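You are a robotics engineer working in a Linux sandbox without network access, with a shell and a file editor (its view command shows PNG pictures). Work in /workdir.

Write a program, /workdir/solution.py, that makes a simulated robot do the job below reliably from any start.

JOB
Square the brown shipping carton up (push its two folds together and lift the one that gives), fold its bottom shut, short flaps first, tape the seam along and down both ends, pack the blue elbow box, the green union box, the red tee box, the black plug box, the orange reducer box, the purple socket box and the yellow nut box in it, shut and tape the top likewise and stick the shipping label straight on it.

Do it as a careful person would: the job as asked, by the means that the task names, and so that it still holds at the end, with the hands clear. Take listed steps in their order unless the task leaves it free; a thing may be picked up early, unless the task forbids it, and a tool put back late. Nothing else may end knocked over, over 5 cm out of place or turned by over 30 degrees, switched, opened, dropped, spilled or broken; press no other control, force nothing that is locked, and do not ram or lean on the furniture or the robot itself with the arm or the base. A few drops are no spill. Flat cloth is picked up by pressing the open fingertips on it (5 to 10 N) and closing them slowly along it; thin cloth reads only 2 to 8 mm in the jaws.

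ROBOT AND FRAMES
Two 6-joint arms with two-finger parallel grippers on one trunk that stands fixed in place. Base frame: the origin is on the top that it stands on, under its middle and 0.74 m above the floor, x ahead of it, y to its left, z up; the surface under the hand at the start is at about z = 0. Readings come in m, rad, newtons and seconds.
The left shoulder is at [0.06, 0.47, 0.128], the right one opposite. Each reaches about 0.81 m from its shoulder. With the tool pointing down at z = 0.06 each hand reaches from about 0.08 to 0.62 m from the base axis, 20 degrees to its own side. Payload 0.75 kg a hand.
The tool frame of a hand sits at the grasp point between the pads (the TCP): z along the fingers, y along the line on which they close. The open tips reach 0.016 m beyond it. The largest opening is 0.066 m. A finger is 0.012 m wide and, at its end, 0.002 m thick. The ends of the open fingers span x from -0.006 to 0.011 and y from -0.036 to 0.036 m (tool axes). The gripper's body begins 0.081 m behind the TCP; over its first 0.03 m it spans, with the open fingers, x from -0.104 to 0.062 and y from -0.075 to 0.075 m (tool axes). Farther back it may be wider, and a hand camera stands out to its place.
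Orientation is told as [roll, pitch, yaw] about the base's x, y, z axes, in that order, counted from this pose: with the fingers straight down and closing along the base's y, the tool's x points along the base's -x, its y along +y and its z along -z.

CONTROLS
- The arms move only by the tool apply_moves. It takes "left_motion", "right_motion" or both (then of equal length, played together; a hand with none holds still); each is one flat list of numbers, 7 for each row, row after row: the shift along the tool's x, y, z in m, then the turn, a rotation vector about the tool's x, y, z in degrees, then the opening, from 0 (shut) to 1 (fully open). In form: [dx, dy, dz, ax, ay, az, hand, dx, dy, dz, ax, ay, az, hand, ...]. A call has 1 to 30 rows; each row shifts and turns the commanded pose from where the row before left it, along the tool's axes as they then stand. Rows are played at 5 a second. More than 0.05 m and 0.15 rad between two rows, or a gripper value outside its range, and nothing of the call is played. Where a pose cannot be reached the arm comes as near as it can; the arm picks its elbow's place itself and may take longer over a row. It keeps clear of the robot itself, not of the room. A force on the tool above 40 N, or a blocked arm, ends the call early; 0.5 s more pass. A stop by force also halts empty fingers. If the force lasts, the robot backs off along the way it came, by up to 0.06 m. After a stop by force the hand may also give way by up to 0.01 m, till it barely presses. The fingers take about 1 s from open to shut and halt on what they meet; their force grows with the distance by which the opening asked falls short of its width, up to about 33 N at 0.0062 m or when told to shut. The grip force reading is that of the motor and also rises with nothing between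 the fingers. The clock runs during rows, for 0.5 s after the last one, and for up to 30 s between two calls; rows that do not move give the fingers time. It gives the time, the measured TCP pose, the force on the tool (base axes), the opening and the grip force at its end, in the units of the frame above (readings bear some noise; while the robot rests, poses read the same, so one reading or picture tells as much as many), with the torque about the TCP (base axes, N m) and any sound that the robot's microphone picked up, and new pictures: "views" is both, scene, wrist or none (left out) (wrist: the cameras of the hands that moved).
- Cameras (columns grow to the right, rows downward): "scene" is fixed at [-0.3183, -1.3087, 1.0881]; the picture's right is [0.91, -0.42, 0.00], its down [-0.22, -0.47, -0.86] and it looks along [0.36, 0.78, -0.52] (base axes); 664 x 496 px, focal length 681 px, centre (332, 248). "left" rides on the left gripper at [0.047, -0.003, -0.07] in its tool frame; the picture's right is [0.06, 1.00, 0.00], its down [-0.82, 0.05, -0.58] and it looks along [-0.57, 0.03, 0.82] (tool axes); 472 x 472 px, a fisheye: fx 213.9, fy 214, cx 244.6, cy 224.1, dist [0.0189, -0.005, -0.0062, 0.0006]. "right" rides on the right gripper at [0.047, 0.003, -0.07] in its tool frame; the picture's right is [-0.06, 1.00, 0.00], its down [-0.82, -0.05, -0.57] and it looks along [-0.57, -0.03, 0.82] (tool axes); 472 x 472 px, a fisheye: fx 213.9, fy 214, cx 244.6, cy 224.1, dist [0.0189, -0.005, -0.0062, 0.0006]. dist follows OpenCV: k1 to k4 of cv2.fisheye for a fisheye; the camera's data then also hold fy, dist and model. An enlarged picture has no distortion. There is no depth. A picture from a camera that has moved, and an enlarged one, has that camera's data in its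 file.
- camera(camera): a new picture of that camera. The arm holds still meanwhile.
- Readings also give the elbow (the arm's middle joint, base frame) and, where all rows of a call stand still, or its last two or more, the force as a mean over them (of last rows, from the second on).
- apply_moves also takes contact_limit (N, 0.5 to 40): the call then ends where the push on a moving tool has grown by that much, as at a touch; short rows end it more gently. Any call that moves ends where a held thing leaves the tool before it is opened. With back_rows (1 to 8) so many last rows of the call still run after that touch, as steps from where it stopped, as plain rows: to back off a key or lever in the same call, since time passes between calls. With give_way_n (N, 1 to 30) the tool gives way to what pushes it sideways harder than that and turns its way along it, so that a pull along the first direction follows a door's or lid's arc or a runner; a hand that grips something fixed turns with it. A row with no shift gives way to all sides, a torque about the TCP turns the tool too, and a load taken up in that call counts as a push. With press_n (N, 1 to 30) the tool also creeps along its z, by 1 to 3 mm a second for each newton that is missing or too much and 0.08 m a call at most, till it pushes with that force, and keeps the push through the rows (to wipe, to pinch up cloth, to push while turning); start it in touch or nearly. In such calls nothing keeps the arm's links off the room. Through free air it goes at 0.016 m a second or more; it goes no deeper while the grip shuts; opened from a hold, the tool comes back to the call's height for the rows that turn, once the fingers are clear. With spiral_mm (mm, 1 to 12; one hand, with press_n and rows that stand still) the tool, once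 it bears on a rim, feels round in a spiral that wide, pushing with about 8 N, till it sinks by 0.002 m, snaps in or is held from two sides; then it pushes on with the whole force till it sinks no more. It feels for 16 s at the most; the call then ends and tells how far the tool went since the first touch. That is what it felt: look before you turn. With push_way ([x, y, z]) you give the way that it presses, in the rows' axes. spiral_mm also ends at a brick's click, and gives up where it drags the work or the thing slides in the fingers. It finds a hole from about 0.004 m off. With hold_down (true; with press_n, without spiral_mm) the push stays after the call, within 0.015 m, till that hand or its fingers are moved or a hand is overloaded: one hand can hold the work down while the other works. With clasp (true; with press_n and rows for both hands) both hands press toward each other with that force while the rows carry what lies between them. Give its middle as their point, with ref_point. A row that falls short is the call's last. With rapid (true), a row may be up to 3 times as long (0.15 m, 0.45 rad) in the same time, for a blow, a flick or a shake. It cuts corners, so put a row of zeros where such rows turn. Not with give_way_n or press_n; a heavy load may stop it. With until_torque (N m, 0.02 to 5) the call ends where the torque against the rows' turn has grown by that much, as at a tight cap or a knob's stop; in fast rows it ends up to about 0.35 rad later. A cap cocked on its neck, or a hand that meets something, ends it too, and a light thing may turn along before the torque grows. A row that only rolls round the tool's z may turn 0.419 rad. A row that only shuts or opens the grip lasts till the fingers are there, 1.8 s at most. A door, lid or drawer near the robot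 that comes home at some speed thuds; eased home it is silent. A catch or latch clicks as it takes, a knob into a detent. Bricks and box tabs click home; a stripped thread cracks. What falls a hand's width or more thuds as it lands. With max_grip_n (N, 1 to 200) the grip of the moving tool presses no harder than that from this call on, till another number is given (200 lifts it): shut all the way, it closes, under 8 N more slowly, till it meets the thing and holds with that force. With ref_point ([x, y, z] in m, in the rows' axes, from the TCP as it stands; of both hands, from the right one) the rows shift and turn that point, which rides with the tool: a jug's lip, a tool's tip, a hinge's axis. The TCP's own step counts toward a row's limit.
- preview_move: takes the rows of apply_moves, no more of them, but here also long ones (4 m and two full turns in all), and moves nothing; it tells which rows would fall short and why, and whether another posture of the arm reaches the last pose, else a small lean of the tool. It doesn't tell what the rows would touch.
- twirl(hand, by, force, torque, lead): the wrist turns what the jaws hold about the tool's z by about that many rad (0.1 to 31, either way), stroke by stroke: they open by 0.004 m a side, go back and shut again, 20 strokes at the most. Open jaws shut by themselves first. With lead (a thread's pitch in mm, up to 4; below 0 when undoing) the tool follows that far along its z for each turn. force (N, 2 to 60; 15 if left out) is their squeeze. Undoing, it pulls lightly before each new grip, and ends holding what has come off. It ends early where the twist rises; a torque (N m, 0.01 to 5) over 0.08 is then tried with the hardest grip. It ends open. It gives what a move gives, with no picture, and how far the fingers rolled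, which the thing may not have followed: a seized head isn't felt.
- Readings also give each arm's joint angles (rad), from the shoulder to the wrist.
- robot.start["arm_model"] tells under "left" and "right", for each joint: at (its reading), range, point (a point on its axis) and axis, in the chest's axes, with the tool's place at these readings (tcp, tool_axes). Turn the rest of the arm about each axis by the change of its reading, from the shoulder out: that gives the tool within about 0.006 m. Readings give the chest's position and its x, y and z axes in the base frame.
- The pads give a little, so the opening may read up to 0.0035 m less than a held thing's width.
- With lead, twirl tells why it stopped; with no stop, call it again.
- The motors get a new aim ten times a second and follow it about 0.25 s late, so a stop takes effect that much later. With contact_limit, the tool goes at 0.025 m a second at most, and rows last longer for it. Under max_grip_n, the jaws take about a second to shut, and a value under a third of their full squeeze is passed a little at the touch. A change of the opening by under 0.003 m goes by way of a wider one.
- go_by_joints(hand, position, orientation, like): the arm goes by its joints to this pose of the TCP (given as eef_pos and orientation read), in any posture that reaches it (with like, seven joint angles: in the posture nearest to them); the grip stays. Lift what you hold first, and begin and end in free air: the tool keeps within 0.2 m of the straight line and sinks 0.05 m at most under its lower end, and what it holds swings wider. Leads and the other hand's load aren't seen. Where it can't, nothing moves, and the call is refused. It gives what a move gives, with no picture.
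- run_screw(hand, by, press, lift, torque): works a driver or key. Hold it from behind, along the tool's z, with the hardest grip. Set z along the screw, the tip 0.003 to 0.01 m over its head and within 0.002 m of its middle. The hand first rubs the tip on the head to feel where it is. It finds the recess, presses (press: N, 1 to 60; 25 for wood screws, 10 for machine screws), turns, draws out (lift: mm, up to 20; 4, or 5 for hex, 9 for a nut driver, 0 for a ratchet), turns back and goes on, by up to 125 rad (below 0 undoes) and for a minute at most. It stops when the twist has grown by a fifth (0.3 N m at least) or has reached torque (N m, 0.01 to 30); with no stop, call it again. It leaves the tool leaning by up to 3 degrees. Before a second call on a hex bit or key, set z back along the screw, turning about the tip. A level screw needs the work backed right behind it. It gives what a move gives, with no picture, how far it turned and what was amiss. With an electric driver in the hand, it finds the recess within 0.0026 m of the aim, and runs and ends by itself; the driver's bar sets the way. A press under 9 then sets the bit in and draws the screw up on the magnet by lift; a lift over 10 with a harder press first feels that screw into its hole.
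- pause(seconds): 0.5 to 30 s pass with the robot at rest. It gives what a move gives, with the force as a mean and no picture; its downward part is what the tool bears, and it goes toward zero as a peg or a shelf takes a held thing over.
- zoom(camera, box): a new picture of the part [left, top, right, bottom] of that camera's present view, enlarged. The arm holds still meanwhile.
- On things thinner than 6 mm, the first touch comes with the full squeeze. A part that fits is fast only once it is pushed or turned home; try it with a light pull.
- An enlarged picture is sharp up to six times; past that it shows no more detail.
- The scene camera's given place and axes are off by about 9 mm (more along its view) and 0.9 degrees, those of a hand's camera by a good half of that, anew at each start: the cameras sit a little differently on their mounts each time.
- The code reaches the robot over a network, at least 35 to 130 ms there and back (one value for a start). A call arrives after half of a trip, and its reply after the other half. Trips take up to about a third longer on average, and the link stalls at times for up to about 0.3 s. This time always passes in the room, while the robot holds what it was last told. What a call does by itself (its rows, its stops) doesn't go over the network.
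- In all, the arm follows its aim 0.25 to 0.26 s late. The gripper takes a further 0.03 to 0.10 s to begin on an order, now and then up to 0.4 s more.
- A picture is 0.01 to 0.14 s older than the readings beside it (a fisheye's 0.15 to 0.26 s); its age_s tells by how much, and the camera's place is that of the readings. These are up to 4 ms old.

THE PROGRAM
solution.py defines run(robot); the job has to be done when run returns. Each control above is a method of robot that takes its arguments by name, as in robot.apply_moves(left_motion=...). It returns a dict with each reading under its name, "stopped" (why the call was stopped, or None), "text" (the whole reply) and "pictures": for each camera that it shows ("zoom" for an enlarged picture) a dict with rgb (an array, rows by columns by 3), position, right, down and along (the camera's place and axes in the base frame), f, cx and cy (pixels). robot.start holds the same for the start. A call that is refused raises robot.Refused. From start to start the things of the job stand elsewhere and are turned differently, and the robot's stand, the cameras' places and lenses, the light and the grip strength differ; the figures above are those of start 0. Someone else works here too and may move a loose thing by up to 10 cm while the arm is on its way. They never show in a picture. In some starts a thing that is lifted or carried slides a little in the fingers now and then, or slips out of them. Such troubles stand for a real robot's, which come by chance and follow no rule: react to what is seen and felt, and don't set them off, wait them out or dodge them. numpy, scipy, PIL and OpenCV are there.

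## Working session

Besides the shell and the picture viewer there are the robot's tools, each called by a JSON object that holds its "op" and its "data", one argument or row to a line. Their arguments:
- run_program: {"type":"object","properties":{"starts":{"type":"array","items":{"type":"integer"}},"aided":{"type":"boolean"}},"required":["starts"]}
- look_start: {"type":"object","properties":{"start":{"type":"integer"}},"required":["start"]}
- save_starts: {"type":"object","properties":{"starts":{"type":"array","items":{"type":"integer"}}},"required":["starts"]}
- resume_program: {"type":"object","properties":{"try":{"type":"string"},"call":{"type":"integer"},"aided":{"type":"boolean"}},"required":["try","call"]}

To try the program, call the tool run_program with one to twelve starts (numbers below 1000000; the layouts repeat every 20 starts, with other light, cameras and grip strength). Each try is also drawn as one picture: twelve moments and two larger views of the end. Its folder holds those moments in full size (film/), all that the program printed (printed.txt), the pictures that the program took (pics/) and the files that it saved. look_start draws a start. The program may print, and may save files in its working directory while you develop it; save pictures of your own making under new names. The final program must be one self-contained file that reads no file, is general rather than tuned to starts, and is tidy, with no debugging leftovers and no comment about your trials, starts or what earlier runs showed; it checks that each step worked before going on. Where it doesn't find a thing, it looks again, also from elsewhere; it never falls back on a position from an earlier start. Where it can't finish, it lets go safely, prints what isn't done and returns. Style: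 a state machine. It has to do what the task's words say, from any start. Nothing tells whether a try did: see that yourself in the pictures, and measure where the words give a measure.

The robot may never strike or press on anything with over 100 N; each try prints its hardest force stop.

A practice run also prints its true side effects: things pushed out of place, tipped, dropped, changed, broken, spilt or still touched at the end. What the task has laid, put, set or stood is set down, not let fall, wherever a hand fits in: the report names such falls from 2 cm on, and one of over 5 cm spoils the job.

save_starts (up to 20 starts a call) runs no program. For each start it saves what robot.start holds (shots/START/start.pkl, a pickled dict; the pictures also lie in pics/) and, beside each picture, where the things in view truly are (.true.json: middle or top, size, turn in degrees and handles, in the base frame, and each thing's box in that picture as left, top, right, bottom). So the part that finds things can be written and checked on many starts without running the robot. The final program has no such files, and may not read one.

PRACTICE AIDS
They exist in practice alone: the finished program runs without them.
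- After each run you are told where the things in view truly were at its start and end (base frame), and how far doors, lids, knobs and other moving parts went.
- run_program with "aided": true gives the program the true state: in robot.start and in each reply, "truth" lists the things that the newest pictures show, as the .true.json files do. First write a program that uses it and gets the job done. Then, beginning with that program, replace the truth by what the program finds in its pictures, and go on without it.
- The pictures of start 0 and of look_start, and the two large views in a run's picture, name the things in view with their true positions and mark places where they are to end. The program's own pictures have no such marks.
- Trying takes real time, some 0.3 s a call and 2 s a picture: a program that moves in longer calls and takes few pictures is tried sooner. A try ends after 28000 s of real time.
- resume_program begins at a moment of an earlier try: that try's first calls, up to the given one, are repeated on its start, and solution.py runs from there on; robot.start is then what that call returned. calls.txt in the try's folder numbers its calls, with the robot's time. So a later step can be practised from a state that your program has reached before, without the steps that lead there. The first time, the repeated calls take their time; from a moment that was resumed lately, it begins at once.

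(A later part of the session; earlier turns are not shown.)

```bash
cd /workdir && cat dev/cartlib.py
```

```text
import os,copy
from scipy.optimize import least_squares
PRE='brown shipping carton'
def corners(a):
    d=np.array([np.cos(a),0,np.sin(a)]); A=np.array([-0.11,0,0.002]); B=-A*[1,0,-1]
    return A,B,B+0.15*d,A+0.15*d
def cmodel(a):
    A,B,C,Dd=corners(a); v=np.array([0,1.,0]); M={}
    for n,(p,q,h) in dict(front=(A,B,.0505),right=(B,C,.047),back=(C,Dd,.0505),left=(Dd,A,.047)).items():
        t=unit(q-p); out=np.array([t[2],0,-t[0]]); m=(p+q)/2+0.002*out
        M[f' {n} top flap','pivot']=m+h*v; M[f' {n} bottom flap','pivot']=m-h*v; M[f' {n} wall','centre']=m
    M['','centre']=np.zeros(3); M[' inside','top']=np.array([0,-0.044,0.077])
    M[' right wall','pivot']=B; M[' left wall','pivot']=Dd; M[' back wall','pivot']=C
    return M
class Carton:
    def __init__(s,b): s.b=b; s.R=None; s.a=2*D; s.flap={}
    def true(s,look=None):
        T=s.b.truth(s.b.r.camera(camera=look)) if look else s.b.truth()
        for n,t in T.items():
            if n.endswith('wall'): s.a=(180-t['now'] if 'back' in n else t['now'])*D
            if n.endswith('flap'): s.flap[n[22:-5]]=t['now']
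        M=cmodel(s.a); L=[(m,np.array(T[PRE+n][k])) for (n,k),m in M.items() if PRE+n in T]
        if s.R is None: s.R=Rz(T[PRE]['yaw']*D); s.p=np.array(T[PRE]['centre'])
        if len(L)<2: return s
        X,Y=np.array([l[0] for l in L]),np.array([l[1] for l in L])
        def res(w):
            R=rv(w[:3])@s.R; e=[*((X@R.T+w[3:]-Y).ravel()/0.0007),*w[:3]]
            if PRE in T: c=T[PRE]; e+=[(np.degrees(np.arccos(np.clip(R[2,2],-1,1)))-c['tilt'])/0.5*(c['tilt']>3),np.hypot(R[0,0],R[1,0])*np.sin(np.arctan2(R[1,0],R[0,0])-c['yaw']*D)/0.006]
            return e
        r=least_squares(res,np.r_[0,0,0,s.p]); s.R=rv(r.x[:3])@s.R; s.p=r.x[3:]; s.fit=(len(L),round(float(np.abs(r.fun).max()),1)); return s
    def w(s,P): return s.p+s.R@P
    def cs(s): return [s.w(c) for c in corners(s.a)]
    def mid(s): return np.mean(s.cs(),0)
    def log(s,tag='',look=None):
        s.true(look); b=s.b; T=b.truth()
        b.say(tag,'#%d'%b.r._n,'mid',(s.mid()*1000).round().astype(int),'u%.0f/%.0f'%(np.degrees(np.arctan2(s.R[1,0],s.R[0,0])),np.degrees(np.arcsin(s.R[2,0]))),'v',s.R[:,1].round(2),'a%.0f'%(s.a/D),' '.join('%s%s%d'%(n[22],n.split()[4][0].upper(),t['now']) for n,t in sorted(T.items()) if n.endswith('flap') and abs(t['now'])>1.5),'|',' '.join('%s%s F%s'%(h[0],(b.err(h)*1000).round().astype(int),np.round(b.last[h+'_contact_force']).astype(int)) for h in SIDE),b.last['stopped'] or '')
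def save(b,c,name,**more):
    n=b.r._n+getattr(b,'base',0); more['n']=n-1; pickle.dump((b.cmd,b.des,b.q,b.way,b.sc,{k:v for k,v in c.__dict__.items() if k!='b'},more),open(name+'.pkl','wb')); b.say('SAVED',name,n-1)
def load(b,c,path):
    b.cmd,b.des,b.q,b.way,b.sc,d,more=pickle.load(open('/workdir/runs/'+path+'.pkl','rb')); c.__dict__.update(d); b.base=more.get('n',29); return more
FLIP=np.diag([-1.,-1,1])
def best(h,poses):
    out=[]
    for F in (np.eye(3),FLIP):
        for w in (0,1):
            q=ik(h,poses[0][0],poses[0][1]@F)
            if q is None: continue
            if w: q=ik(h,poses[0][0],poses[0][1]@F,q+[0,0,0,np.pi*(1 if q[3]<0 else -1),-2*q[4],np.pi*(1 if q[5]<0 else -1)])
            q0=q; m=9
            for p,R in poses:
                n=ik(h,p,R@F,q)
                if n is None or np.abs(n-q).max()>1.5: m=-9; break
                q=n; m=min(m,margin(q),abs(q[4])+0.1)
            out.append((m,F,q0))
    return max(out,key=lambda t:t[0])
def aim(az,pitch): return np.array([np.cos(az*D)*np.cos(pitch*D),np.sin(az*D)*np.cos(pitch*D),-np.sin(pitch*D)])
def square(b,c):
    c.true('scene'); u=c.R[:,0]*[1,1,0]; A,B,C,_=[p*[1,1,0] for p in c.cs()]
    RL,RR=tipR(u,35*D,-u),tipR(-u,35*D,-u)
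    b.mv(left=[(None,None,0)],right=[(None,None,0)])
    b.hop('left',tip(A-0.015*u+0.08*Z,RL),RL); b.hop('right',tip(C+0.025*u+0.08*Z,RR),RR)
    b.mv(left=[(tip(A-0.012*u+0.02*Z,RL),),(tip(A-0.012*u-0.002*Z,RL),)],right=[(tip(C+0.03*u+0.02*Z,RR),),(tip(C+0.03*u-0.005*Z,RR),)])
    z0=b.err('right')[2]-0.005
    for hz in (0.007,0.009,0.005):
        b.mv(right=[(tip(C+0.03*u+0.025*Z,RR),),(tip(C+0.03*u+(z0+hz)*Z,RR),)])
        for d,z in ((-0.005,0),(-0.015,0.0),(-0.02,0.015),(-0.026,0.025),(-0.032,0.035),(-0.04,0.045)):
            b.mv(right=[(tip(C+d*u+(z0+hz+z)*Z,RR),)],step=0.005)
            if c.true().a>8*D: break
        if c.a>8*D: break
        b.mv(right=[(tip(C-0.01*u+(z0+hz)*Z,RR),),(tip(C+0.03*u+(z0+hz)*Z,RR),)],step=0.01)
    c.log('pop'); B=c.cs()[1]*[1,1,0]
    arc=lambda a,r=0.14:(tip(B+r*(np.cos(a*D)*u+np.sin(a*D)*Z),RR),)
    b.mv(right=[arc(a) for a in (30,45,60,75,80)],step=0.01); c.log('up')
    return u,B,RL,RR,arc
def standup(b,c,az=-61,to=(0.295,0.0,0)):
    u,v=c.R[:,0],c.R[:,1]; A,B,C,Dd=c.cs(); G=Dd+0.085*u-0.095*v+0.002*Z
    z=unit(unit(u+v)*np.cos(8*D)-Z*np.sin(8*D)); R=frame(z,Z); Rf=frame(unit(u+v),Z)
    m=(A+C)/2; E=m*[1,1,0]+0.127*v; g=G-E; d=az*D-np.arctan2(u[1],u[0])
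    E1=np.array(to)-Rz(d)@v*m[2]
    path=[(G-0.07*z,R),(G,R)]
    for k in range(1,10):
        t=k/9; Q=Rz(d*t)@rv(-u*t*np.pi/2); Rk=R@rv(rlog(R.T@Rf)*min(1,t*3))
        path.append((E+(E1-E)*t+0.02*Z+Q@g,Q@Rk))
    m,F,q=best('left',path); b.say('margin',m,F[0,0],q); path=[(p,R@F) for p,R in path]
    b.mv(left=[(None,None,0.8)])
    b.hop('left',path[0][0]+0.09*Z,path[0][1],q); c.log('hop'); b.mv(left=path[:2]); c.log('in')
    b.mv(left=[(None,None,0),(None,None,0)]); c.log('pinch %.4f'%b.last['left_width']); assert b.last['left_width']>0.001
    b.mv(left=path[2:]); c.log('hang','scene')
    p,R=path[-1]; b.mv(left=[(p-0.022*Z,)],step=0.01); c.log('down')
    b.mv(left=[(None,None,0.7),(None,None,0.7),(p-0.07*R[:,2]+0.03*Z,)]); c.log('stands','scene')
class End:
    def __init__(s,m,e1,h,zh,pitch=40,side=1):
        k=1 if h=='left' else -1; s.s=k*e1; s.w=side*np.cross(Z,s.s); s.O=m*[1,1,0]-0.112*s.s-0.077*s.w+zh*Z; s.F=np.eye(3); s.p=pitch*D; s.yaw=0
    def P(s,x): return s.O+x[0]*s.s+x[1]*s.w+x[2]*Z
    def pose(s,x,psi,g,which=1):
        z=s.s*np.cos(s.p)-Z*np.sin(s.p); n=s.s*np.sin(s.p)+Z*np.cos(s.p); y=-s.w*np.cos(psi*D)+n*np.sin(psi*D); z,y=Rz(s.yaw*D)@z,Rz(s.yaw*D)@y
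        return (s.P(x)-0.016*z+which*y*(g/2+0.0015),frame(z,y)@s.F,g/0.066)
def arcpt(f,r,off): return r*np.sin(f*D)-off*np.cos(f*D),r*np.cos(f*D)+off*np.sin(f*D)
def hinge(c,n,end=-1):
    A,B,C,Dd=c.cs(); p,q,h=dict(front=(A,B,.0505),right=(B,C,.047),back=(C,Dd,.0505),left=(Dd,A,.047))[n]
    t=unit(q-p); m=(p+q)/2+end*h*c.R[:,1]; i=np.cross(Z,t); i=unit(i*np.sign(i@(c.mid()-m)))
    return m,i,t
def fpt(H,f,r,off=0.004): return H[0]+r*(np.sin(f*D)*H[1]+np.cos(f*D)*Z)+off*(-np.cos(f*D)*H[1]+np.sin(f*D)*Z)
def yawto(b,c,name,az,to,h='left'):
    H=hinge(c,name); c0=c.mid()*[1,1,0]; d=(az*D-np.arctan2(c.R[1,0],c.R[0,0])+np.pi)%(2*np.pi)-np.pi
    P=fpt(H,c.flap.get(name+' bottom',0)*0,0.052,0); R=frame(-Z,H[1]); path=[]
    for t in np.linspace(0,1,8): Q=Rz(d*t); path.append((c0+(np.array(to)-c0)*t+Q@(P-c0),Q@R))
    m,F,q=best(h,path); path=[(p,R@F) for p,R in path]
    b.mv(**{h:[(None,None,0.6)]}); b.hop(h,P+0.07*Z,path[0][1],q)
    b.mv(**{h:[path[0],(None,None,0),(None,None,0)]+[(p+0.006*Z,R) for p,R in path]+[path[-1],(None,None,0.6),(None,None,0.6),(path[-1][0]+0.07*Z,)]}); c.log('yawed','scene')
def overfold(b,c,u,B,RL,top=49):
    T0=b.pose('left')[0]+0.016*RL[:,2]; r=(B-T0)@u
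    def L(t): return (tip(T0+r*(1-np.cos(t*D))*u+r*np.sin(t*D)*Z,RL),)
    b.mv(left=[L(t) for t in np.linspace(5,top,10)],step=0.012); b.last=b.r.pause(seconds=25); c.log('over')
    b.mv(left=[L(t) for t in np.linspace(top,0,10)],step=0.012)
    b.mv(right=[(b.des['right'][0]+0.08*u,)],left=[(b.des['left'][0]-0.03*u+0.08*Z,),(b.des['left'][0]+0.03*u+0.23*Z,)],step=0.025); c.log('free','scene')
def pass1(b,c,zh=0.174,e=0.012):
    m=c.mid(); e1=unit(c.R[:,0]*[1,1,0]); E={h:End(m,e1,h,zh,45) for h in SIDE}; E['right'].yaw=-10; E['left'].yaw=-20; E['left'].p=50*D
    def short(h,f,off=0.005,up=0): s,z=arcpt(f,0.058,off); return E[h].pose((s,0.077-e,z+up),0,0.0)
    b.mv(left=[(None,None,0)],right=[(None,None,0)])
    for h in SIDE:
        mg,E[h].F,q=best(h,[p[:2] for p in [short(h,0,0.025,0.025),short(h,0),short(h,90)]]); b.say(h,mg); b.hop(h,*short(h,0,0.025,0.025)[:2],q)
    b.mv(**{h:[short(h,0,0.025)] for h in SIDE})
    for fs in ((0,15,30),(45,60),(75,92)):
        b.mv(**{h:[short(h,f) for f in fs] for h in SIDE},step=0.01); c.log(fs[-1],'scene' if fs[-1]==92 else None)
    b.mv(**{h:[short(h,f) for f in (70,45)]+[short(h,10,0.01,0.02)] for h in SIDE},step=0.015); c.log('back')
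def straddle(b,c,zh=0.174):
    m=c.mid(); e1=unit(c.R[:,0]*[1,1,0]); E={h:End(m,e1,h,zh,38,-1) for h in SIDE}; G=0.066; PS={'left':22,'right':52}; W={'left':0.046,'right':0.028}
    def short(h,f,off=0.004,dw=0): s,z=arcpt(f,0.055,off); return E[h].pose((s,W[h]+dw,z),PS[h],G)
    sB=0.055+0.069*np.sin(52*D)*np.sin(38*D)
    def long_(h,f,psi,g,r=0.044): w,z=arcpt(f,r,0.003); return E[h].pose((sB,w,z+0.0037),psi,g,-1)
    for h in SIDE:
        pre=E[h].pose((-0.01,W[h],0.062),PS[h],G)
        mg,E[h].F,q=best(h,[p[:2] for p in [pre,short(h,95)]]); b.say(h,mg,E[h].F[0,0])
        b.mv(**{h:[(None,None,1)]}); b.hop(h,*E[h].pose((-0.01,W[h],0.062),PS[h],G)[:2],q)
    b.mv(**{h:[short(h,f) for f in (35,50,65,80,97)] for h in SIDE},step=0.01); c.log('down','scene')
    b.mv(**{h:[short(h,97,dw=0.026)] for h in SIDE},step=0.006); c.log('dw')
    b.mv(right=[short('right',97,dw=0.044)],step=0.006); c.log('R44')
    for f,psi,g in ((58,25,0.055),(75,5,0.05),(95,-10,0.05)):
        b.mv(right=[long_('right',f,psi,g)],step=0.01); c.log('R%d'%f)
    b.mv(left=[short('left',97,dw=0.005),E['left'].pose((0.005,0.046,0.075),22,G)],right=[long_('right',60,0,0.05),E['right'].pose((0.0,0.01,0.09),0,0.05,-1)],step=0.015); c.log('off','scene')
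def longs(b,c,zh=0.1777):
    m=c.mid()*[1,1,0]; e1=unit(c.R[:,0]*[1,1,0]); e2=np.cross(Z,e1); W={'left':-e2,'right':e2}
    R={h:frame(unit(W[h]+0.6*e1*SIDE[h])*np.cos(42*D)-Z*np.sin(42*D),e1) for h in SIDE}
    at=lambda h,w,z:(tip(m+(w-0.077)*W[h]+(zh+z)*Z,R[h]),R[h],0)
    lf=lambda h,f,off=0.003:at(h,*arcpt(f,0.055,off))
    b.mv(left=[(None,None,0)],right=[(None,None,0)])
    for h in SIDE:
        mg,F,q=best(h,[at(h,-0.03,0.1)[:2],lf(h,90)[:2]]); R[h]=R[h]@F; b.say(mg); b.hop(h,*at(h,-0.03,0.1)[:2],q)
    b.mv(left=[at('left',-0.03,0.055),lf('left',0,0.006)],right=[at('right',-0.03,-0.015),at('right',-0.001,-0.015)],step=0.015); c.log('brace','scene')
    for fs in ((15,30),(45,60),(75,90)):
        b.mv(left=[lf('left',f) for f in fs],step=0.008); c.log(fs[-1])
    b.mv(right=[at('right',-0.025,-0.015),at('right',-0.02,0.05)]+[lf('right',f) for f in (30,45,60,75,90)],step=0.012); c.log('both')
    b.mv(**{h:[lf(h,100)] for h in SIDE}); b.last=b.r.pause(seconds=15); c.log('press','scene')
    b.mv(**{h:[lf(h,70),lf(h,45),at(h,0.01,0.1)] for h in SIDE},step=0.015); c.log('off','scene')
def branch(h,poses):
    out=[]; q=ik(h,*poses[0][:2])
    if q is None: return -9,None
    for q0 in (q,ik(h,*poses[0][:2],q+[0,0,0,np.pi*(1 if q[3]<0 else -1),-2*q[4],np.pi*(1 if q[5]<0 else -1)])):
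        k=q0; m=9
        for P in poses:
            n=ik(h,*P[:2],k)
            if n is None or np.abs(n-k).max()>1.5: m=-9; break
            k=n; m=min(m,margin(k),abs(k[4])+0.1)
        out.append((m,q0))
    return max(out,key=lambda t:t[0])
def turnover(b,c,to,az1,zc=0.10,sq=0.010,pt=44):
    m=c.mid()*[1,1,0]; az0=np.degrees(np.arctan2(c.R[1,0],c.R[0,0])); hi=np.array([0.31,-0.04,0.23]); to=np.array(to)
    def pose(h,f,rho,M,az,pitch,roll,gap):
        e1=aim(az,0); s=e1*SIDE[h]; z=s*np.cos(pitch*D)-Z*np.sin(pitch*D); n=s*np.sin(pitch*D)+Z*np.cos(pitch*D)
        R=rv(e1*rho*D)@frame(z,np.cross(z,n))@Rz((roll*SIDE[h]+f)*D)
        return (tip(M-s*(0.114+gap+0.006*np.sin(pitch*D)),R),R,1)
    def key(k):
        K=[(m+(zc+0.05)*Z,az0,pt,0,0.035),(m+zc*Z,az0,pt,0,0.02),(m+zc*Z,az0,pt,0,-sq),(m+(zc+0.09)*Z,az0,pt,0,-sq)]
        K+=[(m+(zc+0.09)*Z+(hi-m-(zc+0.09)*Z)*t,az0+(-85-az0)*t,pt*u,0,-sq) for t,u in ((0.3,1),(0.6,1),(1,0.9),(1,0.45),(1,0))]
        K+=[(hi,-85,0,k*r,-sq) for r in range(20,181,20)]
        T=to+(0.18-zc+0.06)*Z
        K+=[(hi+(T-hi)*t,-85+(az1+85)*t,pt*u,k*180,-sq) for t,u in ((0,0.45),(0,0.9),(0.4,1),(0.7,1),(1,1))]
        return K+[(to+(0.18-zc-0.004)*Z,az1,pt,k*180,-sq),(to+(0.18-zc)*Z,az1,pt,k*180,0.015),(to+(0.18-zc+0.06)*Z,az1,pt,k*180,0.03)]
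    opts=[]
    for k in (1,-1):
        o={}
        for h in SIDE:
            L=[]
            for f in (0,180):
                for rho in (0,20,-20,35,-35,50,-50):
                    P=[pose(h,f,rho,*x) for x in key(k)]; mg,q=branch(h,P); L.append((min(mg,0.25)-abs(rho)*0.001,f,rho,q,P))
            b.say(k,h,[(round(float(l[0]),2),l[1],l[2]) for l in L if l[0]>0]); o[h]=max(L,key=lambda l:l[0])
        opts.append(o)
    o=max(opts,key=lambda o:min(v[0] for v in o.values())); P={h:o[h][4] for h in SIDE}
    b.mv(left=[(None,None,1)],right=[(None,None,1)])
    for h in SIDE: b.hop2(h,P[h][0][0]+0.08*Z,P[h][0][1],o[h][3]); b.say(b.q[h])
    for i,j,cam in ((0,2,None),(2,3,'scene'),(3,4,None),(4,9,'scene'),(9,13,'scene'),(13,18,'scene'),(18,23,'scene'),(23,24,None),(24,26,'scene')):
        b.mv(**{h:P[h][i:j] for h in SIDE},step=0.012); c.log(j,cam)
def sidehands(b,c,zh,pitch=55):
    m=c.mid()*[1,1,0]; e1=unit(c.R[:,0]*[1,1,0]); e2=np.cross(Z,e1)
    R={h:frame(unit(e1*SIDE[h]-0.35*e2*SIDE[h])*np.cos(pitch*D)-Z*np.sin(pitch*D),e2*SIDE[h]) for h in SIDE}
    at=lambda h,w,z:(tip(m+(0.077-w)*e2*SIDE[h]+(zh+z)*Z,R[h]),R[h],0)
    return R,at
def splay(b,c,top=85,zh=0.1025):
    R,at=sidehands(b,c,zh); lf=lambda h,f,off=-0.003:at(h,*arcpt(f,0.055,off))
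    b.mv(left=[(None,None,0)],right=[(None,None,0)])
    for h in SIDE: mg,q=branch(h,[at(h,0.025,0.11),lf(h,-top)]); b.say(mg,q); b.hop2(h,*at(h,0.025,0.11)[:2],q)
    b.mv(**{h:[at(h,0.02,0.055),lf(h,0)] for h in SIDE}); c.log('in','scene')
    for fs in ((-15,-30),(-45,-60),(-75,-top)): b.mv(**{h:[lf(h,f) for f in fs] for h in SIDE},step=0.01); c.log(fs[-1])
    b.last=b.r.pause(seconds=10); c.log('held','scene')
    b.mv(**{h:[lf(h,-60),lf(h,-35),at(h,-0.02,0.12)] for h in SIDE},step=0.012); c.log('off','scene')
def pack(b,c,name,s,w,layer,box):
    m=c.mid()*[1,1,0]; e1=unit(c.R[:,0]*[1,1,0]); e2=np.cross(Z,e1); k=np.sign(w)
    Rp=frame(-Z,np.cross(-Z,k*e2)); P=m+s*e1+(w-0.008*k)*e2+(0.037+0.008+0.005+0.036*layer)*Z
    ax=aim(box['yaw'],0); O=[]
    for sg in (1,-1):
        R=frame(-Z,np.cross(-Z,sg*ax)); G=np.array(box['centre'])*[1,1,0]-0.008*sg*ax+0.037*Z; q=ik('left',G+0.08*Z,R); O.append((min(margin(q),0.15)-0.01*abs(q[5]-ik('left',P,Rp)[5]),G,R,q))
    _,G,R,q=max(O,key=lambda o:o[0])
    b.mv(left=[(None,None,1)]); q=ik('left',G+0.12*Z,R); mid=0.3*b.q['left']+0.7*q; pm,Rm=fk('left',mid); b.jgo('left',[ik('left',pm*[1,1,0]+0.22*Z,Rm,mid),q]); b.mv(left=[(G+0.03*Z,),(G,),(None,None,0),(None,None,0),(G+0.1*Z,)]); wd=b.last['left_width']
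    U=(m+0.235*Z,rv(np.cross(unit((P-shoulder('left'))*[1,1,0]),Z)*20*D)@Rp)
    up=ik('left',*U); mid=0.7*b.q['left']+0.3*up; pm,Rm=fk('left',mid); b.jgo('left',[ik('left',pm*[1,1,0]+0.24*Z,Rm,mid),up])
    b.mv(left=[(P*[1,1,0]+0.15*Z,Rp),(P+0.03*Z,)]); c.log('above %.4f'%wd); b.mv(left=[(P,)],step=0.012); c.log('down','scene')
    o=(wd+0.012)/0.066; b.mv(left=[(None,None,o),(None,None,o),(P*[1,1,0]+0.15*Z,),U]); T=b.truth(b.r.camera(camera='left'))
    if name in T: d=np.array(T[name]['centre'])-c.mid()*[1,1,0]; b.say(name,'s%.0f w%.0f z%.0f'%(d@e1*1000,d@e2*1000,d[2]*1000),T[name]['yaw'],T[name]['tilt'])
    c.true()
def unsplay(b,c,top=40,zh=0.1025):
    R,at=sidehands(b,c,zh); lf=lambda h,f,off=0.004:at(h,*arcpt(f,0.06,off))
    b.mv(left=[(None,None,0)],right=[(None,None,0)])
    for h in SIDE: mg,q=branch(h,[at(h,-0.08,0.1),lf(h,top)]); b.say(mg,q); b.hop2(h,*at(h,-0.08,0.11)[:2],q)
    b.mv(**{h:[at(h,-0.08,0.035)] for h in SIDE}); c.log('out','scene')
    for fs in ((-45,-30,-15,0),(12,top)): b.mv(**{h:[lf(h,f) for f in fs] for h in SIDE},step=0.01); c.log(fs[-1])
    b.mv(**{h:[lf(h,5),lf(h,-15),at(h,-0.035,0.13)] for h in SIDE},step=0.012); c.log('off','scene')
```

```bash
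cd /workdir && cat dev/gunlib.py; cat dev/coll.py
```

```text
ROLLER=np.array([0.1415,-0.0495,0]); GRIP=np.array([-0.05,-0.017,0])
def gunpose(g,Gexp):
    from scipy.optimize import least_squares
    h=np.array(g['handles'][0])-g['centre']
    def res(w):
        G=rv(w)@Gexp
        ext=np.abs(G[2])@np.array(g['size'])
        return [*((G@[-0.093,-0.017,0]-h)/0.0005),(np.degrees(np.arccos(G[2,2]))-g['tilt'])/0.3,(ext-(g['foot_top_z'][1]-g['foot_top_z'][0]))/0.0005,
            np.hypot(G[0,0],G[1,0])*np.sin(np.arctan2(G[1,0],G[0,0])-g['yaw']*D)/0.005,*(w/0.3),w@Gexp[:,0]/0.02]
    return np.array(g['centre']),rv(least_squares(res,np.zeros(3)).x)@Gexp
class Gun:
    def __init__(s,b): s.b=b; s.Rt=R0.copy(); s.t=R0.T@(ROLLER-GRIP)
    def true(s):
        g=s.b.truth().get('red tape gun'); p,R=s.b.pose('right')
        c,G=gunpose(g,R@s.Rt); return c+G@ROLLER,G
    def learn(s):
        P,G=s.true(); p,R=s.b.pose('right'); s.Rt=R.T@G; s.t=R.T@(P-p)
    def at(s,P,G):
        R=G@s.Rt.T; return (np.asarray(P)-R@s.t,R)
    def log(s,tag,U):
        b=s.b
        try: P,G=s.true(); x=(P.round(4),np.degrees(rlog(G@U.T)).round(1))
        except Exception: x=None
        b.say(tag,'#%d'%b.r._n,x,(b.err('right')*1000).round(),b.last['right_width'],b.last['right_contact_force'],[l for l in b.last['text'].split('\n') if 'sound' in l or 'hear' in l],[n for n in b.truth() if 'tape' in n and 'gun' not in n])
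    def pick(s,yawfix=-5,g=None):
        b=s.b; g=g or b.truth(b.r.camera(camera='scene'))['red tape gun']; G=Rz((g['yaw']+yawfix)*D); c=np.array([*g['centre'][:2],0.029])
        R=G@R0; P=c+Rz(g['yaw']*D)@GRIP
        b.hop('right',P+0.1*Z,R)
        b.mv(right=[(P+0.05*Z,R,0.7),(P,R,0.7),(P,R,0),(P,R,0)])
        b.mv(right=[(P+0.03*Z,R),(P+0.1*Z,Rx(35*D)@Ry(10*D)@R)],step=0.02)
U=np.column_stack([-Z,[1,0,0],[0,-1,0]])

def Ut(t,fwd=0): return rv(np.cross(Z,t)*fwd*D)@np.column_stack([-Z,-t,np.cross(Z,t)])
def holdpose(m,e1,s,f,dz=0,r=0.055,pitch=40,zh=0.1777):
    w,z=arcpt(f,r,0.003); R=frame(e1*np.cos(pitch*D)-Z*np.sin(pitch*D),np.cross(Z,e1))
    return (tip(m+(s-0.112)*e1+(zh+z+dz+0.004)*Z,R),R,min(1,(2*(0.077-w)-0.003)/0.066))
def glog(b,c,g,tag):
    c.true(); m=c.mid()*[1,1,0]; e1=unit(c.R[:,0]*[1,1,0]); e2=np.cross(Z,e1)
    try: P,G=g.true(); x='s%.0f w%.0f z%.0f'%((P-m)@e1*1000,(P-m)@e2*1000,P[2]*1000),np.degrees(np.array([e1,e2,Z])@rlog(G@Ut(-e1).T)).round()
    except Exception: x=None
    T=b.truth()
    b.say(tag,'#%d'%b.r._n,(c.mid()*1000).round(),'u%.0f'%np.degrees(np.arctan2(e1[1],e1[0])),[c.flap.get(k) for k in ('front bottom','back bottom')],x,'r',(b.err('right')*1000).round(),'w%.1f'%(b.last['right_width']*1000),'l',(b.err('left')*1000).round(),[l for l in b.last['text'].split('\n') if not l.startswith(('left','right','chest','time'))],[n for n in T if 'tape' in n and 'gun' not in n])

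def lookat(C,P,up=Z):
    a=unit(np.asarray(P)-C); y=unit(np.cross(a,up)); dn=np.cross(a,y); z=0.82*a-0.57*dn; R=frame(z,y)
    return np.asarray(C)-R@[0.047,0,-0.07],R
def pickB(b,g,centre,yaw,lam=25):
    G=Rz(yaw*D); grip=np.array([-0.053,-0.017,0]); P=np.array([*centre[:2],0.029])+G@grip; R=G@Ry(lam*D)@R0@FLIP
    q=ik('right',P,R); q[5]=np.clip(q[5],-2.99,2.99); sg=np.sign(q[5]); R1=fk('right',q)[1]; b.say('pick q',q,np.degrees(rlog(R1@R.T)))
    g.Rt=R.T@G; g.t=R.T@G@(ROLLER-grip); R=R1
    b.mv(right=[(None,None,0.7)]); b.hop('right',P-0.1*R[:,2],R,q)
    b.mv(right=[(P-0.04*R[:,2],R,0.7),(P,R,0.7),(P,R,0),(P,R,0)]); LOAD['right']=0.35
    Rr=max((rv(G[:,0]*k*40*D)@Ry(8*D)@R for k in (1,-1)),key=lambda M:margin(ik('right',P+0.06*Z,M,q))*(sg*ik('right',P+0.06*Z,M,q)[5]>0))
    g.way=[(P+0.15*Z,Rr),(P+0.06*Z,Rr),(P+0.004*Z,R)]; g.qup=ik('right',*g.way[0],q)
    b.mv(right=g.way[::-1],step=0.015)
def stroke(b,c,g,top):
    m=c.mid()*[1,1,0]; e1=unit(c.R[:,0]*[1,1,0]); e2=np.cross(Z,e1); t=-e1; zt=top+0.012
    def go(*P,step=0.008):
        b.mv(right=[g.at(m+s*e1+(zt+z)*Z,Ut(t,f)) for s,z,f in P],step=step,turn=0.07); glog(b,c,g,P[-1])
    b.hop2('right',*g.at(m+0.19*e1+(zt+0.06)*Z,Ut(t)),np.array([0.6,0,2,0,-0.7,0])); b.say(b.q['right'])
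    H=lambda f,dz=0:holdpose(m,e1,0.11,f,dz,pitch=60,zh=top-0.002)
    b.mv(left=[(None,None,1)]); b.hop('left',*H(51,0.05)[:2])
    b.mv(left=[H(51,0.01),H(51),H(70),H(90),H(90,-0.012)],step=0.008); c.log('held','scene'); glog(b,c,g,'hover'); g.learn()
    go((0.16,0,0),(0.15,-0.052,0),step=0.02); g.learn(); save(b,c,'pre',g=(g.Rt,g.t,g.way,g.qup))
    go((0.126,-0.052,0),(0.104,-0.052,0)); go((0.106,-0.02,0)); go((0.112,-0.006,0)); go((0.112,0.003,0),(0.10,0,0),(0.075,-0.012,0)); b.zm(m+0.1*e1+(top-0.03)*Z,0.1)
    b.mv(left=[H(90,0.02),H(90,0.05)],step=0.02)
    A=m+0.02*e1+0.058*e2+top*Z; R=frame(aim(-100,45),e1); mg,F,q=best('left',[(tip(A+0.06*Z+0.04*e2,R),R),(tip(A,R),R)]); R=R@F
    b.hop('left',tip(A+0.06*Z+0.06*e2,R),R,q); b.mv(left=[(None,None,0)])
    go((-0.08,-0.012,0))
    b.mv(left=[(tip(A+0.02*Z,R),),(tip(A-0.014*Z,R),)],step=0.012); c.log('anchor','scene'); save(b,c,'anchor',g=(g.Rt,g.t,g.way,g.qup))
    go((-0.105,-0.012,15)); go((-0.114,-0.008,35)); go((-0.116,-0.012,50)); go((-0.114,-0.03,58)); go((-0.112,-0.07,58))
    for f in (50,42,34,26):
        go((-0.112,-0.07,f))
        if 'snap' in b.last['text']: break
    go((-0.16,-0.06,40),(-0.16,0.04,20),(-0.05,0.1,0),step=0.02)
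    b.mv(left=[(tip(A+0.06*Z,R),)]); b.hop('left',*lookat(np.array([0.3,0.28,0.28]),m-0.114*e1+(top-0.13)*Z))
    cam=b.r.camera(camera='left')['pictures']['left']; zoom_at(b,'left',cam,m-0.114*e1+(top-0.02)*Z,0.1)
def putback(b,g):
    b.hop2('right',*g.way[0],g.qup); b.mv(right=g.way[1:],step=0.015); LOAD['right']=0; p,R=g.way[-1]
    b.mv(right=[(p-0.004*Z,),(None,None,0.7),(None,None,0.7),(p-0.1*R[:,2],)],step=0.02); b.hop('right',np.array([0.3,-0.36,0.25]),R0)
HANDPTS=np.array([[0,0,0.008,0.008],[0,0,-0.03,0.025],[0,.035,-0.06,0.02],[0,-.035,-0.06,0.02],[0,.058,-0.096,0.022],[0,-.058,-0.096,0.022],[0,0,-0.1,0.03],[0.043,0,-0.088,0.02],[-0.045,0,-0.11,0.028],[-0.08,0,-0.108,0.028],[0,0,-0.145,0.038]])
def spheres(h,q):
    p,R,pts,_=fk(h,q,True); S,E,W=pts[0],pts[2],pts[3]
    arm=[[*(S+(E-S)*t),0.035] for t in (0.35,0.7)]+[[*E,0.045]]+[[*(E+(W-E)*t),0.033] for t in (0.2,0.4,0.6,0.8)]+[[*W,0.038]]
    return np.vstack([arm,np.column_stack([p+HANDPTS[:,:3]@R.T,HANDPTS[:,3]])])
def poledist(S):
    a=np.array([0.005,0,0.05]); d=unit([-0.28,0,1]); v=S[:,:3]-a; t=np.clip(v@d,-0.05,0.6)
    return (np.linalg.norm(v-t[:,None]*d,axis=1)-S[:,3]-np.where(t<0.05,0.04,0.022)).min()
def pairdist(A,B): return (np.linalg.norm(A[:,None,:3]-B[None,:,:3],axis=2)-A[:,None,3]-B[None,:,3]).min()
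```

```bash
cd /workdir && for f in e13 e15 e16 e22 e23 e24 e25 e26 e27 e28 e29 e30; do echo "## $f"; cat dev/$f.py; done
```

```text
## e13
def test(b,c):
    m=c.mid(); e1=unit(c.R[:,0]*[1,1,0]); E={h:End(m,e1,h,0.174,45) for h in SIDE}
    def short(h,f,off=0.005,up=0,dw=0):
        s,z=arcpt(f,0.05,off); E[h].p=np.interp(f,[0,60,135],[55,55,72])*D
        p,R,g=E[h].pose((s,0.077-0.008+dw,z+up),0,0.0); R=R@Rz(E[h].roll*D)
        return p,R,0
    b.mv(left=[(None,None,0)],right=[(None,None,0)])
    for h in SIDE:
        opts=[]
        for r in (45,-45,135,-135):
            E[h].roll=r; P=[short(h,0,0.04,0.035),short(h,0),short(h,90),short(h,135)]
            if P[0][1][:,0]@E[h].s<0: continue
            qs=[ik(h,*p[:2]) for p in P]; opts.append((min(margin(q) for q in qs),r))
        b.say(opts); E[h].roll=max(opts)[1]; b.hop(h,*short(h,0,0.04,0.035)[:2])
    b.mv(**{h:[short(h,0,0.04)] for h in SIDE})
    for k in range(4):
        for fs in ((0,15,30,45,60,75),(92,),(105,),(120,),(135,),(150,)) if k==0 else ((60,75,90,105),(120,135,150)):
            b.mv(**{h:[short(h,f) for f in fs] for h in SIDE},step=0.01); c.log(fs[-1],'scene' if fs[-1] in(150,) and k==0 else None)
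            if fs[-1]==105 and max(b.err(h)[2] for h in SIDE)>0.009:
                for dw in (0.008,-0.008,0):
                    b.mv(**{h:[short(h,105,dw=dw)] for h in SIDE},step=0.004); c.log('wig')
        if k==2: b.last=b.r.pause(seconds=30); c.log('held')
        b.mv(**{h:[short(h,f) for f in (135,120,105,90,75,60,45)] for h in SIDE},step=0.01); c.log('back','scene')
def run(robot):
    b=Bot2(robot); c=Carton(b); load(b,c,'028_start4/up'); c.log('','scene'); test(b,c); save(b,c,'short')
## e15
def run(robot):
    b=Bot2(robot); c=Carton(b)
    u,B,RL,RR,arc=square(b,c); overfold(b,c,u,B,RL)
    b.hop('right',np.array([0.3,-0.33,0.25]),R0)
    standup(b,c); save(b,c,'up')
    pass1(b,c); save(b,c,'short')
    straddle(b,c); save(b,c,'shut')
## e16
def run(robot):
    b=Bot2(robot); c=Carton(b); load(b,c,'032_start4/short'); c.log('','scene')
    straddle(b,c); longs(b,c); save(b,c,'long')
## e22
def run(robot):
    b=Bot2(robot); c=Carton(b); more=load(b,c,'045_start4/anchor'); g=Gun(b); g.Rt,g.t,g.way,g.qup=more['g']; LOAD['right']=0.35; c.log('','scene'); top=0.1797
    m=c.mid()*[1,1,0]; e1=unit(c.R[:,0]*[1,1,0]); e2=np.cross(Z,e1); t=-e1; zt=top+0.012
    def go(*P,step=0.008):
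        b.mv(right=[g.at(m+s*e1+(zt+z)*Z,Ut(t,f)) for s,z,f in P],step=step,turn=0.07); glog(b,c,g,P[-1])
    go((-0.105,-0.012,12)); go((-0.12,-0.011,18)); go((-0.127,-0.013,28)); go((-0.125,-0.016,42)); go((-0.116,-0.022,55)); go((-0.11,-0.04,56)); go((-0.11,-0.07,56))
    for f in (50,42,34,26):
        go((-0.11,-0.07,f))
        if 'snap' in b.last['text']: break
    go((-0.16,-0.06,40),(-0.16,0.04,20),(-0.05,0.1,0),step=0.02)
    b.hop2('right',*g.way[0],g.qup)
    b.mv(left=[(b.des['left'][0]+0.07*Z,)],step=0.015); b.hop('left',*lookat(np.array([0.3,0.28,0.28]),m-0.114*e1+(top-0.13)*Z))
    cam=b.r.camera(camera='left')['pictures']['left']; zoom_at(b,'left',cam,m-0.114*e1+(top-0.02)*Z,0.1)
    putback(b,g); b.zm(c.mid()+0.05*Z,0.15); c.log('end','scene'); save(b,c,'taped')
## e23
def run(robot):
    b=Bot2(robot); c=Carton(b); load(b,c,'046_start4/taped'); c.log('','scene')
    turnover(b,c,(0.30,0.02,0),-50); save(b,c,'upright')
## e24
BOX={'blue elbow box':([0.357,0.365],173),'green union box':([0.259,0.45],-59),'red tee box':([0.125,0.249],-162),'black plug box':([0.062,0.328],-2),'orange reducer box':([0.221,0.338],-26),'purple socket box':([0.484,0.371],-23),'yellow nut box':([0.349,0.243],74)}
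def run(robot):
    b=Bot2(robot); c=Carton(b); load(b,c,'047_start4/upright'); c.log('','scene')
    b.mv(**{h:[(b.des[h][0]+0.07*Z+(0.04*aim(0,0) if h=='left' else 0),)] for h in SIDE})
    splay(b,c); b.hop2('right',np.array([0.3,-0.38,0.25]),R0); save(b,c,'splayed')
    S=[(0.028,0.033,0),(0.028,-0.033,0),(-0.028,0.033,0),(-0.028,-0.033,0),(0.028,0.033,1),(0.028,-0.033,1),(-0.028,0.033,1)]
    for n,s in zip(['yellow nut box','blue elbow box','green union box','orange reducer box','purple socket box'],S):
        pack(b,c,n,*s,{'centre':[*BOX[n][0],0],'yaw':BOX[n][1]})
    save(b,c,'packed')
## e25
BOX={'blue elbow box':([0.357,0.365],173),'green union box':([0.259,0.45],-59),'red tee box':([0.125,0.249],-162),'black plug box':([0.062,0.328],-2),'orange reducer box':([0.221,0.338],-26),'purple socket box':([0.484,0.371],-23),'yellow nut box':([0.349,0.243],74)}
def run(robot):
    b=Bot2(robot); c=Carton(b); load(b,c,'048_start4/splayed'); c.log('','scene')
    S=[(0.028,0.033,0),(0.028,-0.033,0),(-0.028,0.033,0),(-0.028,-0.033,0),(0.028,0.033,1),(0.028,-0.033,1),(-0.028,0.033,1)]
    for n,s in zip(['yellow nut box','blue elbow box','green union box','orange reducer box','purple socket box'],S):
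        pack(b,c,n,*s,{'centre':[*BOX[n][0],0],'yaw':BOX[n][1]})
    save(b,c,'packed')
## e26
def run(robot):
    b=Bot2(robot); c=Carton(b); load(b,c,'049_start4/packed'); c.log('','scene'); Bot2.hop=Bot2.hop2
    unsplay(b,c,23); save(b,c,'unsplayed'); pass1(b,c,0.099); straddle(b,c,0.099); save(b,c,'straddled'); longs(b,c,0.1025); save(b,c,'topshut')
## e27
def run(robot):
    b=Bot2(robot); c=Carton(b); load(b,c,'049_start4/packed'); c.log('','scene'); Bot2.hop=Bot2.hop2
    R,at=sidehands(b,c,0.1025); lf=lambda h,f,off=0.004:at(h,*arcpt(f,0.06,off))
    b.mv(left=[(None,None,0)],right=[(None,None,0)])
    for h in SIDE: mg,q=branch(h,[at(h,-0.08,0.1),lf(h,20)]); b.hop2(h,*at(h,-0.08,0.11)[:2],q)
    b.mv(**{h:[at(h,-0.08,0.035)] for h in SIDE}); c.log('out','scene')
    for top in (-30,-20,-10,-3,4):
        b.mv(**{h:[lf(h,f) for f in np.linspace(-50,top,4)] for h in SIDE},step=0.01); c.log(top)
        b.mv(**{h:[lf(h,-35),lf(h,-55)] for h in SIDE},step=0.015); c.log('rest')
        if c.flap['front top']>-7: break
    b.mv(**{h:[at(h,-0.05,0.13)] for h in SIDE},step=0.012); save(b,c,'unsplayed')
    pass1(b,c,0.099); straddle(b,c,0.099); save(b,c,'straddled'); longs(b,c,0.1025); save(b,c,'topshut')
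## e28
def llog(b,tag,P=None,cam='scene'):
    r=b.r.camera(camera='left'); zoom_at(b,'left',r['pictures']['left'],P,0.09); L=b.truth(r).get('shipping label') or b.truth().get('shipping label')
    b.say(tag,'#%d'%b.r._n,L and (L['centre'],L['yaw'],L['tilt'],L['foot_top_z']),(b.err('right')*1000).round(),(b.err('left')*1000).round(),b.last['right_width'],[l for l in b.last['text'].split('\n') if not l.startswith(('left','right','chest','time'))])
def run(robot):
    b=Bot2(robot); c=Carton(b); load(b,c,'046_start4/taped'); c.log('','scene')
    d=aim(32,0); E=np.array([0.102,-0.268,0.075])-0.057*d; pt=25; z=aim(17,pt); R=frame(z,Z); G=E+0.016*d
    path=[(tip(G-0.05*d+0.06*Z,R),R),(tip(G-0.035*d,R),R),(tip(G,R),R)]
    R=R@FLIP; q=ik('right',path[0][0],R); b.say(q)
    b.mv(left=[(None,None,1)]); b.hop2('left',*lookat(np.array([0.13,0.04,0.27]),E-0.1*Z),b.q['left'])
    b.mv(right=[(None,None,0.5)]); b.jgo('right',[ik('right',np.array([0.2,-0.36,0.27]),R0),ik('right',tip(G-0.02*d+0.15*Z,R),R,q)])
    b.mv(right=[(p,R) for p,_ in path[:2]]); llog(b,'pre',E); b.r.camera(camera='right')
    b.mv(right=[(path[2][0],),(None,None,0),(None,None,0)],step=0.01); llog(b,'pinched',E); b.r.camera(camera='right'); save(b,c,'pinched'); assert np.linalg.norm(b.err('right'))<0.015
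    for k,(x,h) in enumerate(((-0.005,0.015),(-0.02,0.03),(-0.04,0.05),(-0.04,0.09),(0,0.15))):
        b.mv(right=[(tip(G+x*d+h*Z,R),)],step=0.008); llog(b,k,E+h*Z+0.03*d)
    b.r.camera(camera='right'); save(b,c,'peeled')
## e29
def llog(b,tag,P=None,cam='scene'):
    r=b.r.camera(camera='left'); zoom_at(b,'left',r['pictures']['left'],P,0.09); L=b.truth(r).get('shipping label') or b.truth().get('shipping label')
    b.say(tag,'#%d'%b.r._n,L and (L['centre'],L['yaw'],L['tilt'],L['foot_top_z']),(b.err('right')*1000).round(),(b.err('left')*1000).round(),b.last['right_width'],[l for l in b.last['text'].split('\n') if not l.startswith(('left','right','chest','time'))])
def run(robot):
    b=Bot2(robot); c=Carton(b); load(b,c,'055_start4/peeled'); c.log('','scene'); top=0.1797
    m=c.mid()*[1,1,0]; e1=unit(c.R[:,0]*[1,1,0]); e2=np.cross(Z,e1); az=np.degrees(np.arctan2(-e1[1],-e1[0])); C=m+0.034*e2+top*Z
    R=frame(aim(az-15+3,25),Z)@FLIP; at=lambda s,z:(tip(C+s*e1+z*Z,R),R)
    b.hop2('left',*lookat(np.array([0.45,0.17,0.3]),C-0.08*Z),b.q['left'])
    q=ik('right',*at(0.03,0.12),np.array([0.5,0,1.6,-2,-1.2,0])); b.say(q); p,R1=b.des['right'][:2]
    b.mv(right=[(p+0.08*Z,)]); b.jgo('right',[np.array([1.3,-0.3,1.6,-1.3,0.3,0.5]),np.array([0.6,-0.1,1.5,-1.8,-0.9,0.2]),q]); llog(b,'hover',C+0.04*Z)
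    for s,z in ((0.022,0.07),(0.036,0.045),(0.045,0.02),(0.047,0.008)):
        b.mv(right=[at(s,z)],step=0.01); llog(b,z,C+0.02*Z)
    save(b,c,'laid')
    b.mv(right=[(at(0.047,0.016)[0],None,0.25),(None,None,0.25),(None,None,0.25)]); llog(b,'open',C+0.02*Z)
    b.mv(right=[at(0.07,0.018)],step=0.008); llog(b,'back',C+0.02*Z)
    b.mv(right=[at(0.11,0.03)],step=0.008); llog(b,'back',C+0.02*Z)
    b.mv(right=[at(0.11,0.1)]); llog(b,'up',C+0.02*Z); save(b,c,'released')
## e30
def llog(b,tag,P=None,cam='scene'):
    r=b.r.camera(camera='left'); zoom_at(b,'left',r['pictures']['left'],P,0.09); L=b.truth(r).get('shipping label') or b.truth().get('shipping label')
    b.say(tag,'#%d'%b.r._n,L and (L['centre'],L['yaw'],L['tilt'],L['foot_top_z']),(b.err('right')*1000).round(),(b.err('left')*1000).round(),b.last['right_width'],[l for l in b.last['text'].split('\n') if not l.startswith(('left','right','chest','time'))])
def llog(b,tag,P):
    r=b.r.camera(camera='scene'); b.zm(P,0.09); L=b.truth(r).get('shipping label') or b.truth().get('shipping label')
    b.say(tag,'#%d'%b.r._n,L and (L['centre'],L['yaw'],L['tilt'],L['foot_top_z']),(b.err('right')*1000).round(),(b.err('left')*1000).round(),b.last['right_contact_force'],[l for l in b.last['text'].split('\n') if not l.startswith(('left','right','chest','time'))])
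def run(robot):
    b=Bot2(robot); c=Carton(b); load(b,c,'056_start4/laid'); c.log('','scene'); top=0.1797
    m=c.mid()*[1,1,0]; e1=unit(c.R[:,0]*[1,1,0]); e2=np.cross(Z,e1); az=np.degrees(np.arctan2(-e1[1],-e1[0])); C=m+0.034*e2+top*Z
    R=frame(aim(az-15+3,25),Z)@FLIP; at=lambda s,z:(tip(C+s*e1+z*Z,R),R)
    RL=frame(aim(az-180-20,60),e2); L=lambda s,z,w=0:(tip(C+s*e1+w*e2+z*Z,RL),RL,0.3)
    b.mv(left=[(None,None,0.3)]); b.hop2('left',*L(-0.045,0.06)[:2],b.q['left'])
    b.mv(left=[L(-0.045,0.02),L(-0.045,-0.006)],step=0.01); llog(b,'far',C)
    b.mv(left=[L(-0.045,0.02),L(-0.005,0.02),L(-0.005,-0.008)],step=0.01); llog(b,'mid',C)
    b.mv(right=[(at(0.047,0.012)[0],None,0.25),(None,None,0.25),(None,None,0.25)]); llog(b,'open',C)
    b.mv(right=[at(0.07,0.012)],step=0.006); llog(b,'back',C)
    b.mv(right=[at(0.1,0.012)],step=0.008); llog(b,'back',C)
    b.mv(right=[at(0.13,0.06)]); llog(b,'up',C); save(b,c,'released')
    b.mv(left=[L(-0.005,0.025),L(0.04,0.03),L(0.04,-0.006)],step=0.01); llog(b,'near',C)
    b.mv(left=[L(0.04,0.03),L(-0.05,0.1)]); b.hop2('right',np.array([0.3,-0.38,0.3]),frame(aim(40,30),Z)@FLIP,b.q['right']); llog(b,'end',C)
    b.last=b.r.pause(seconds=10); llog(b,'end',C)
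```

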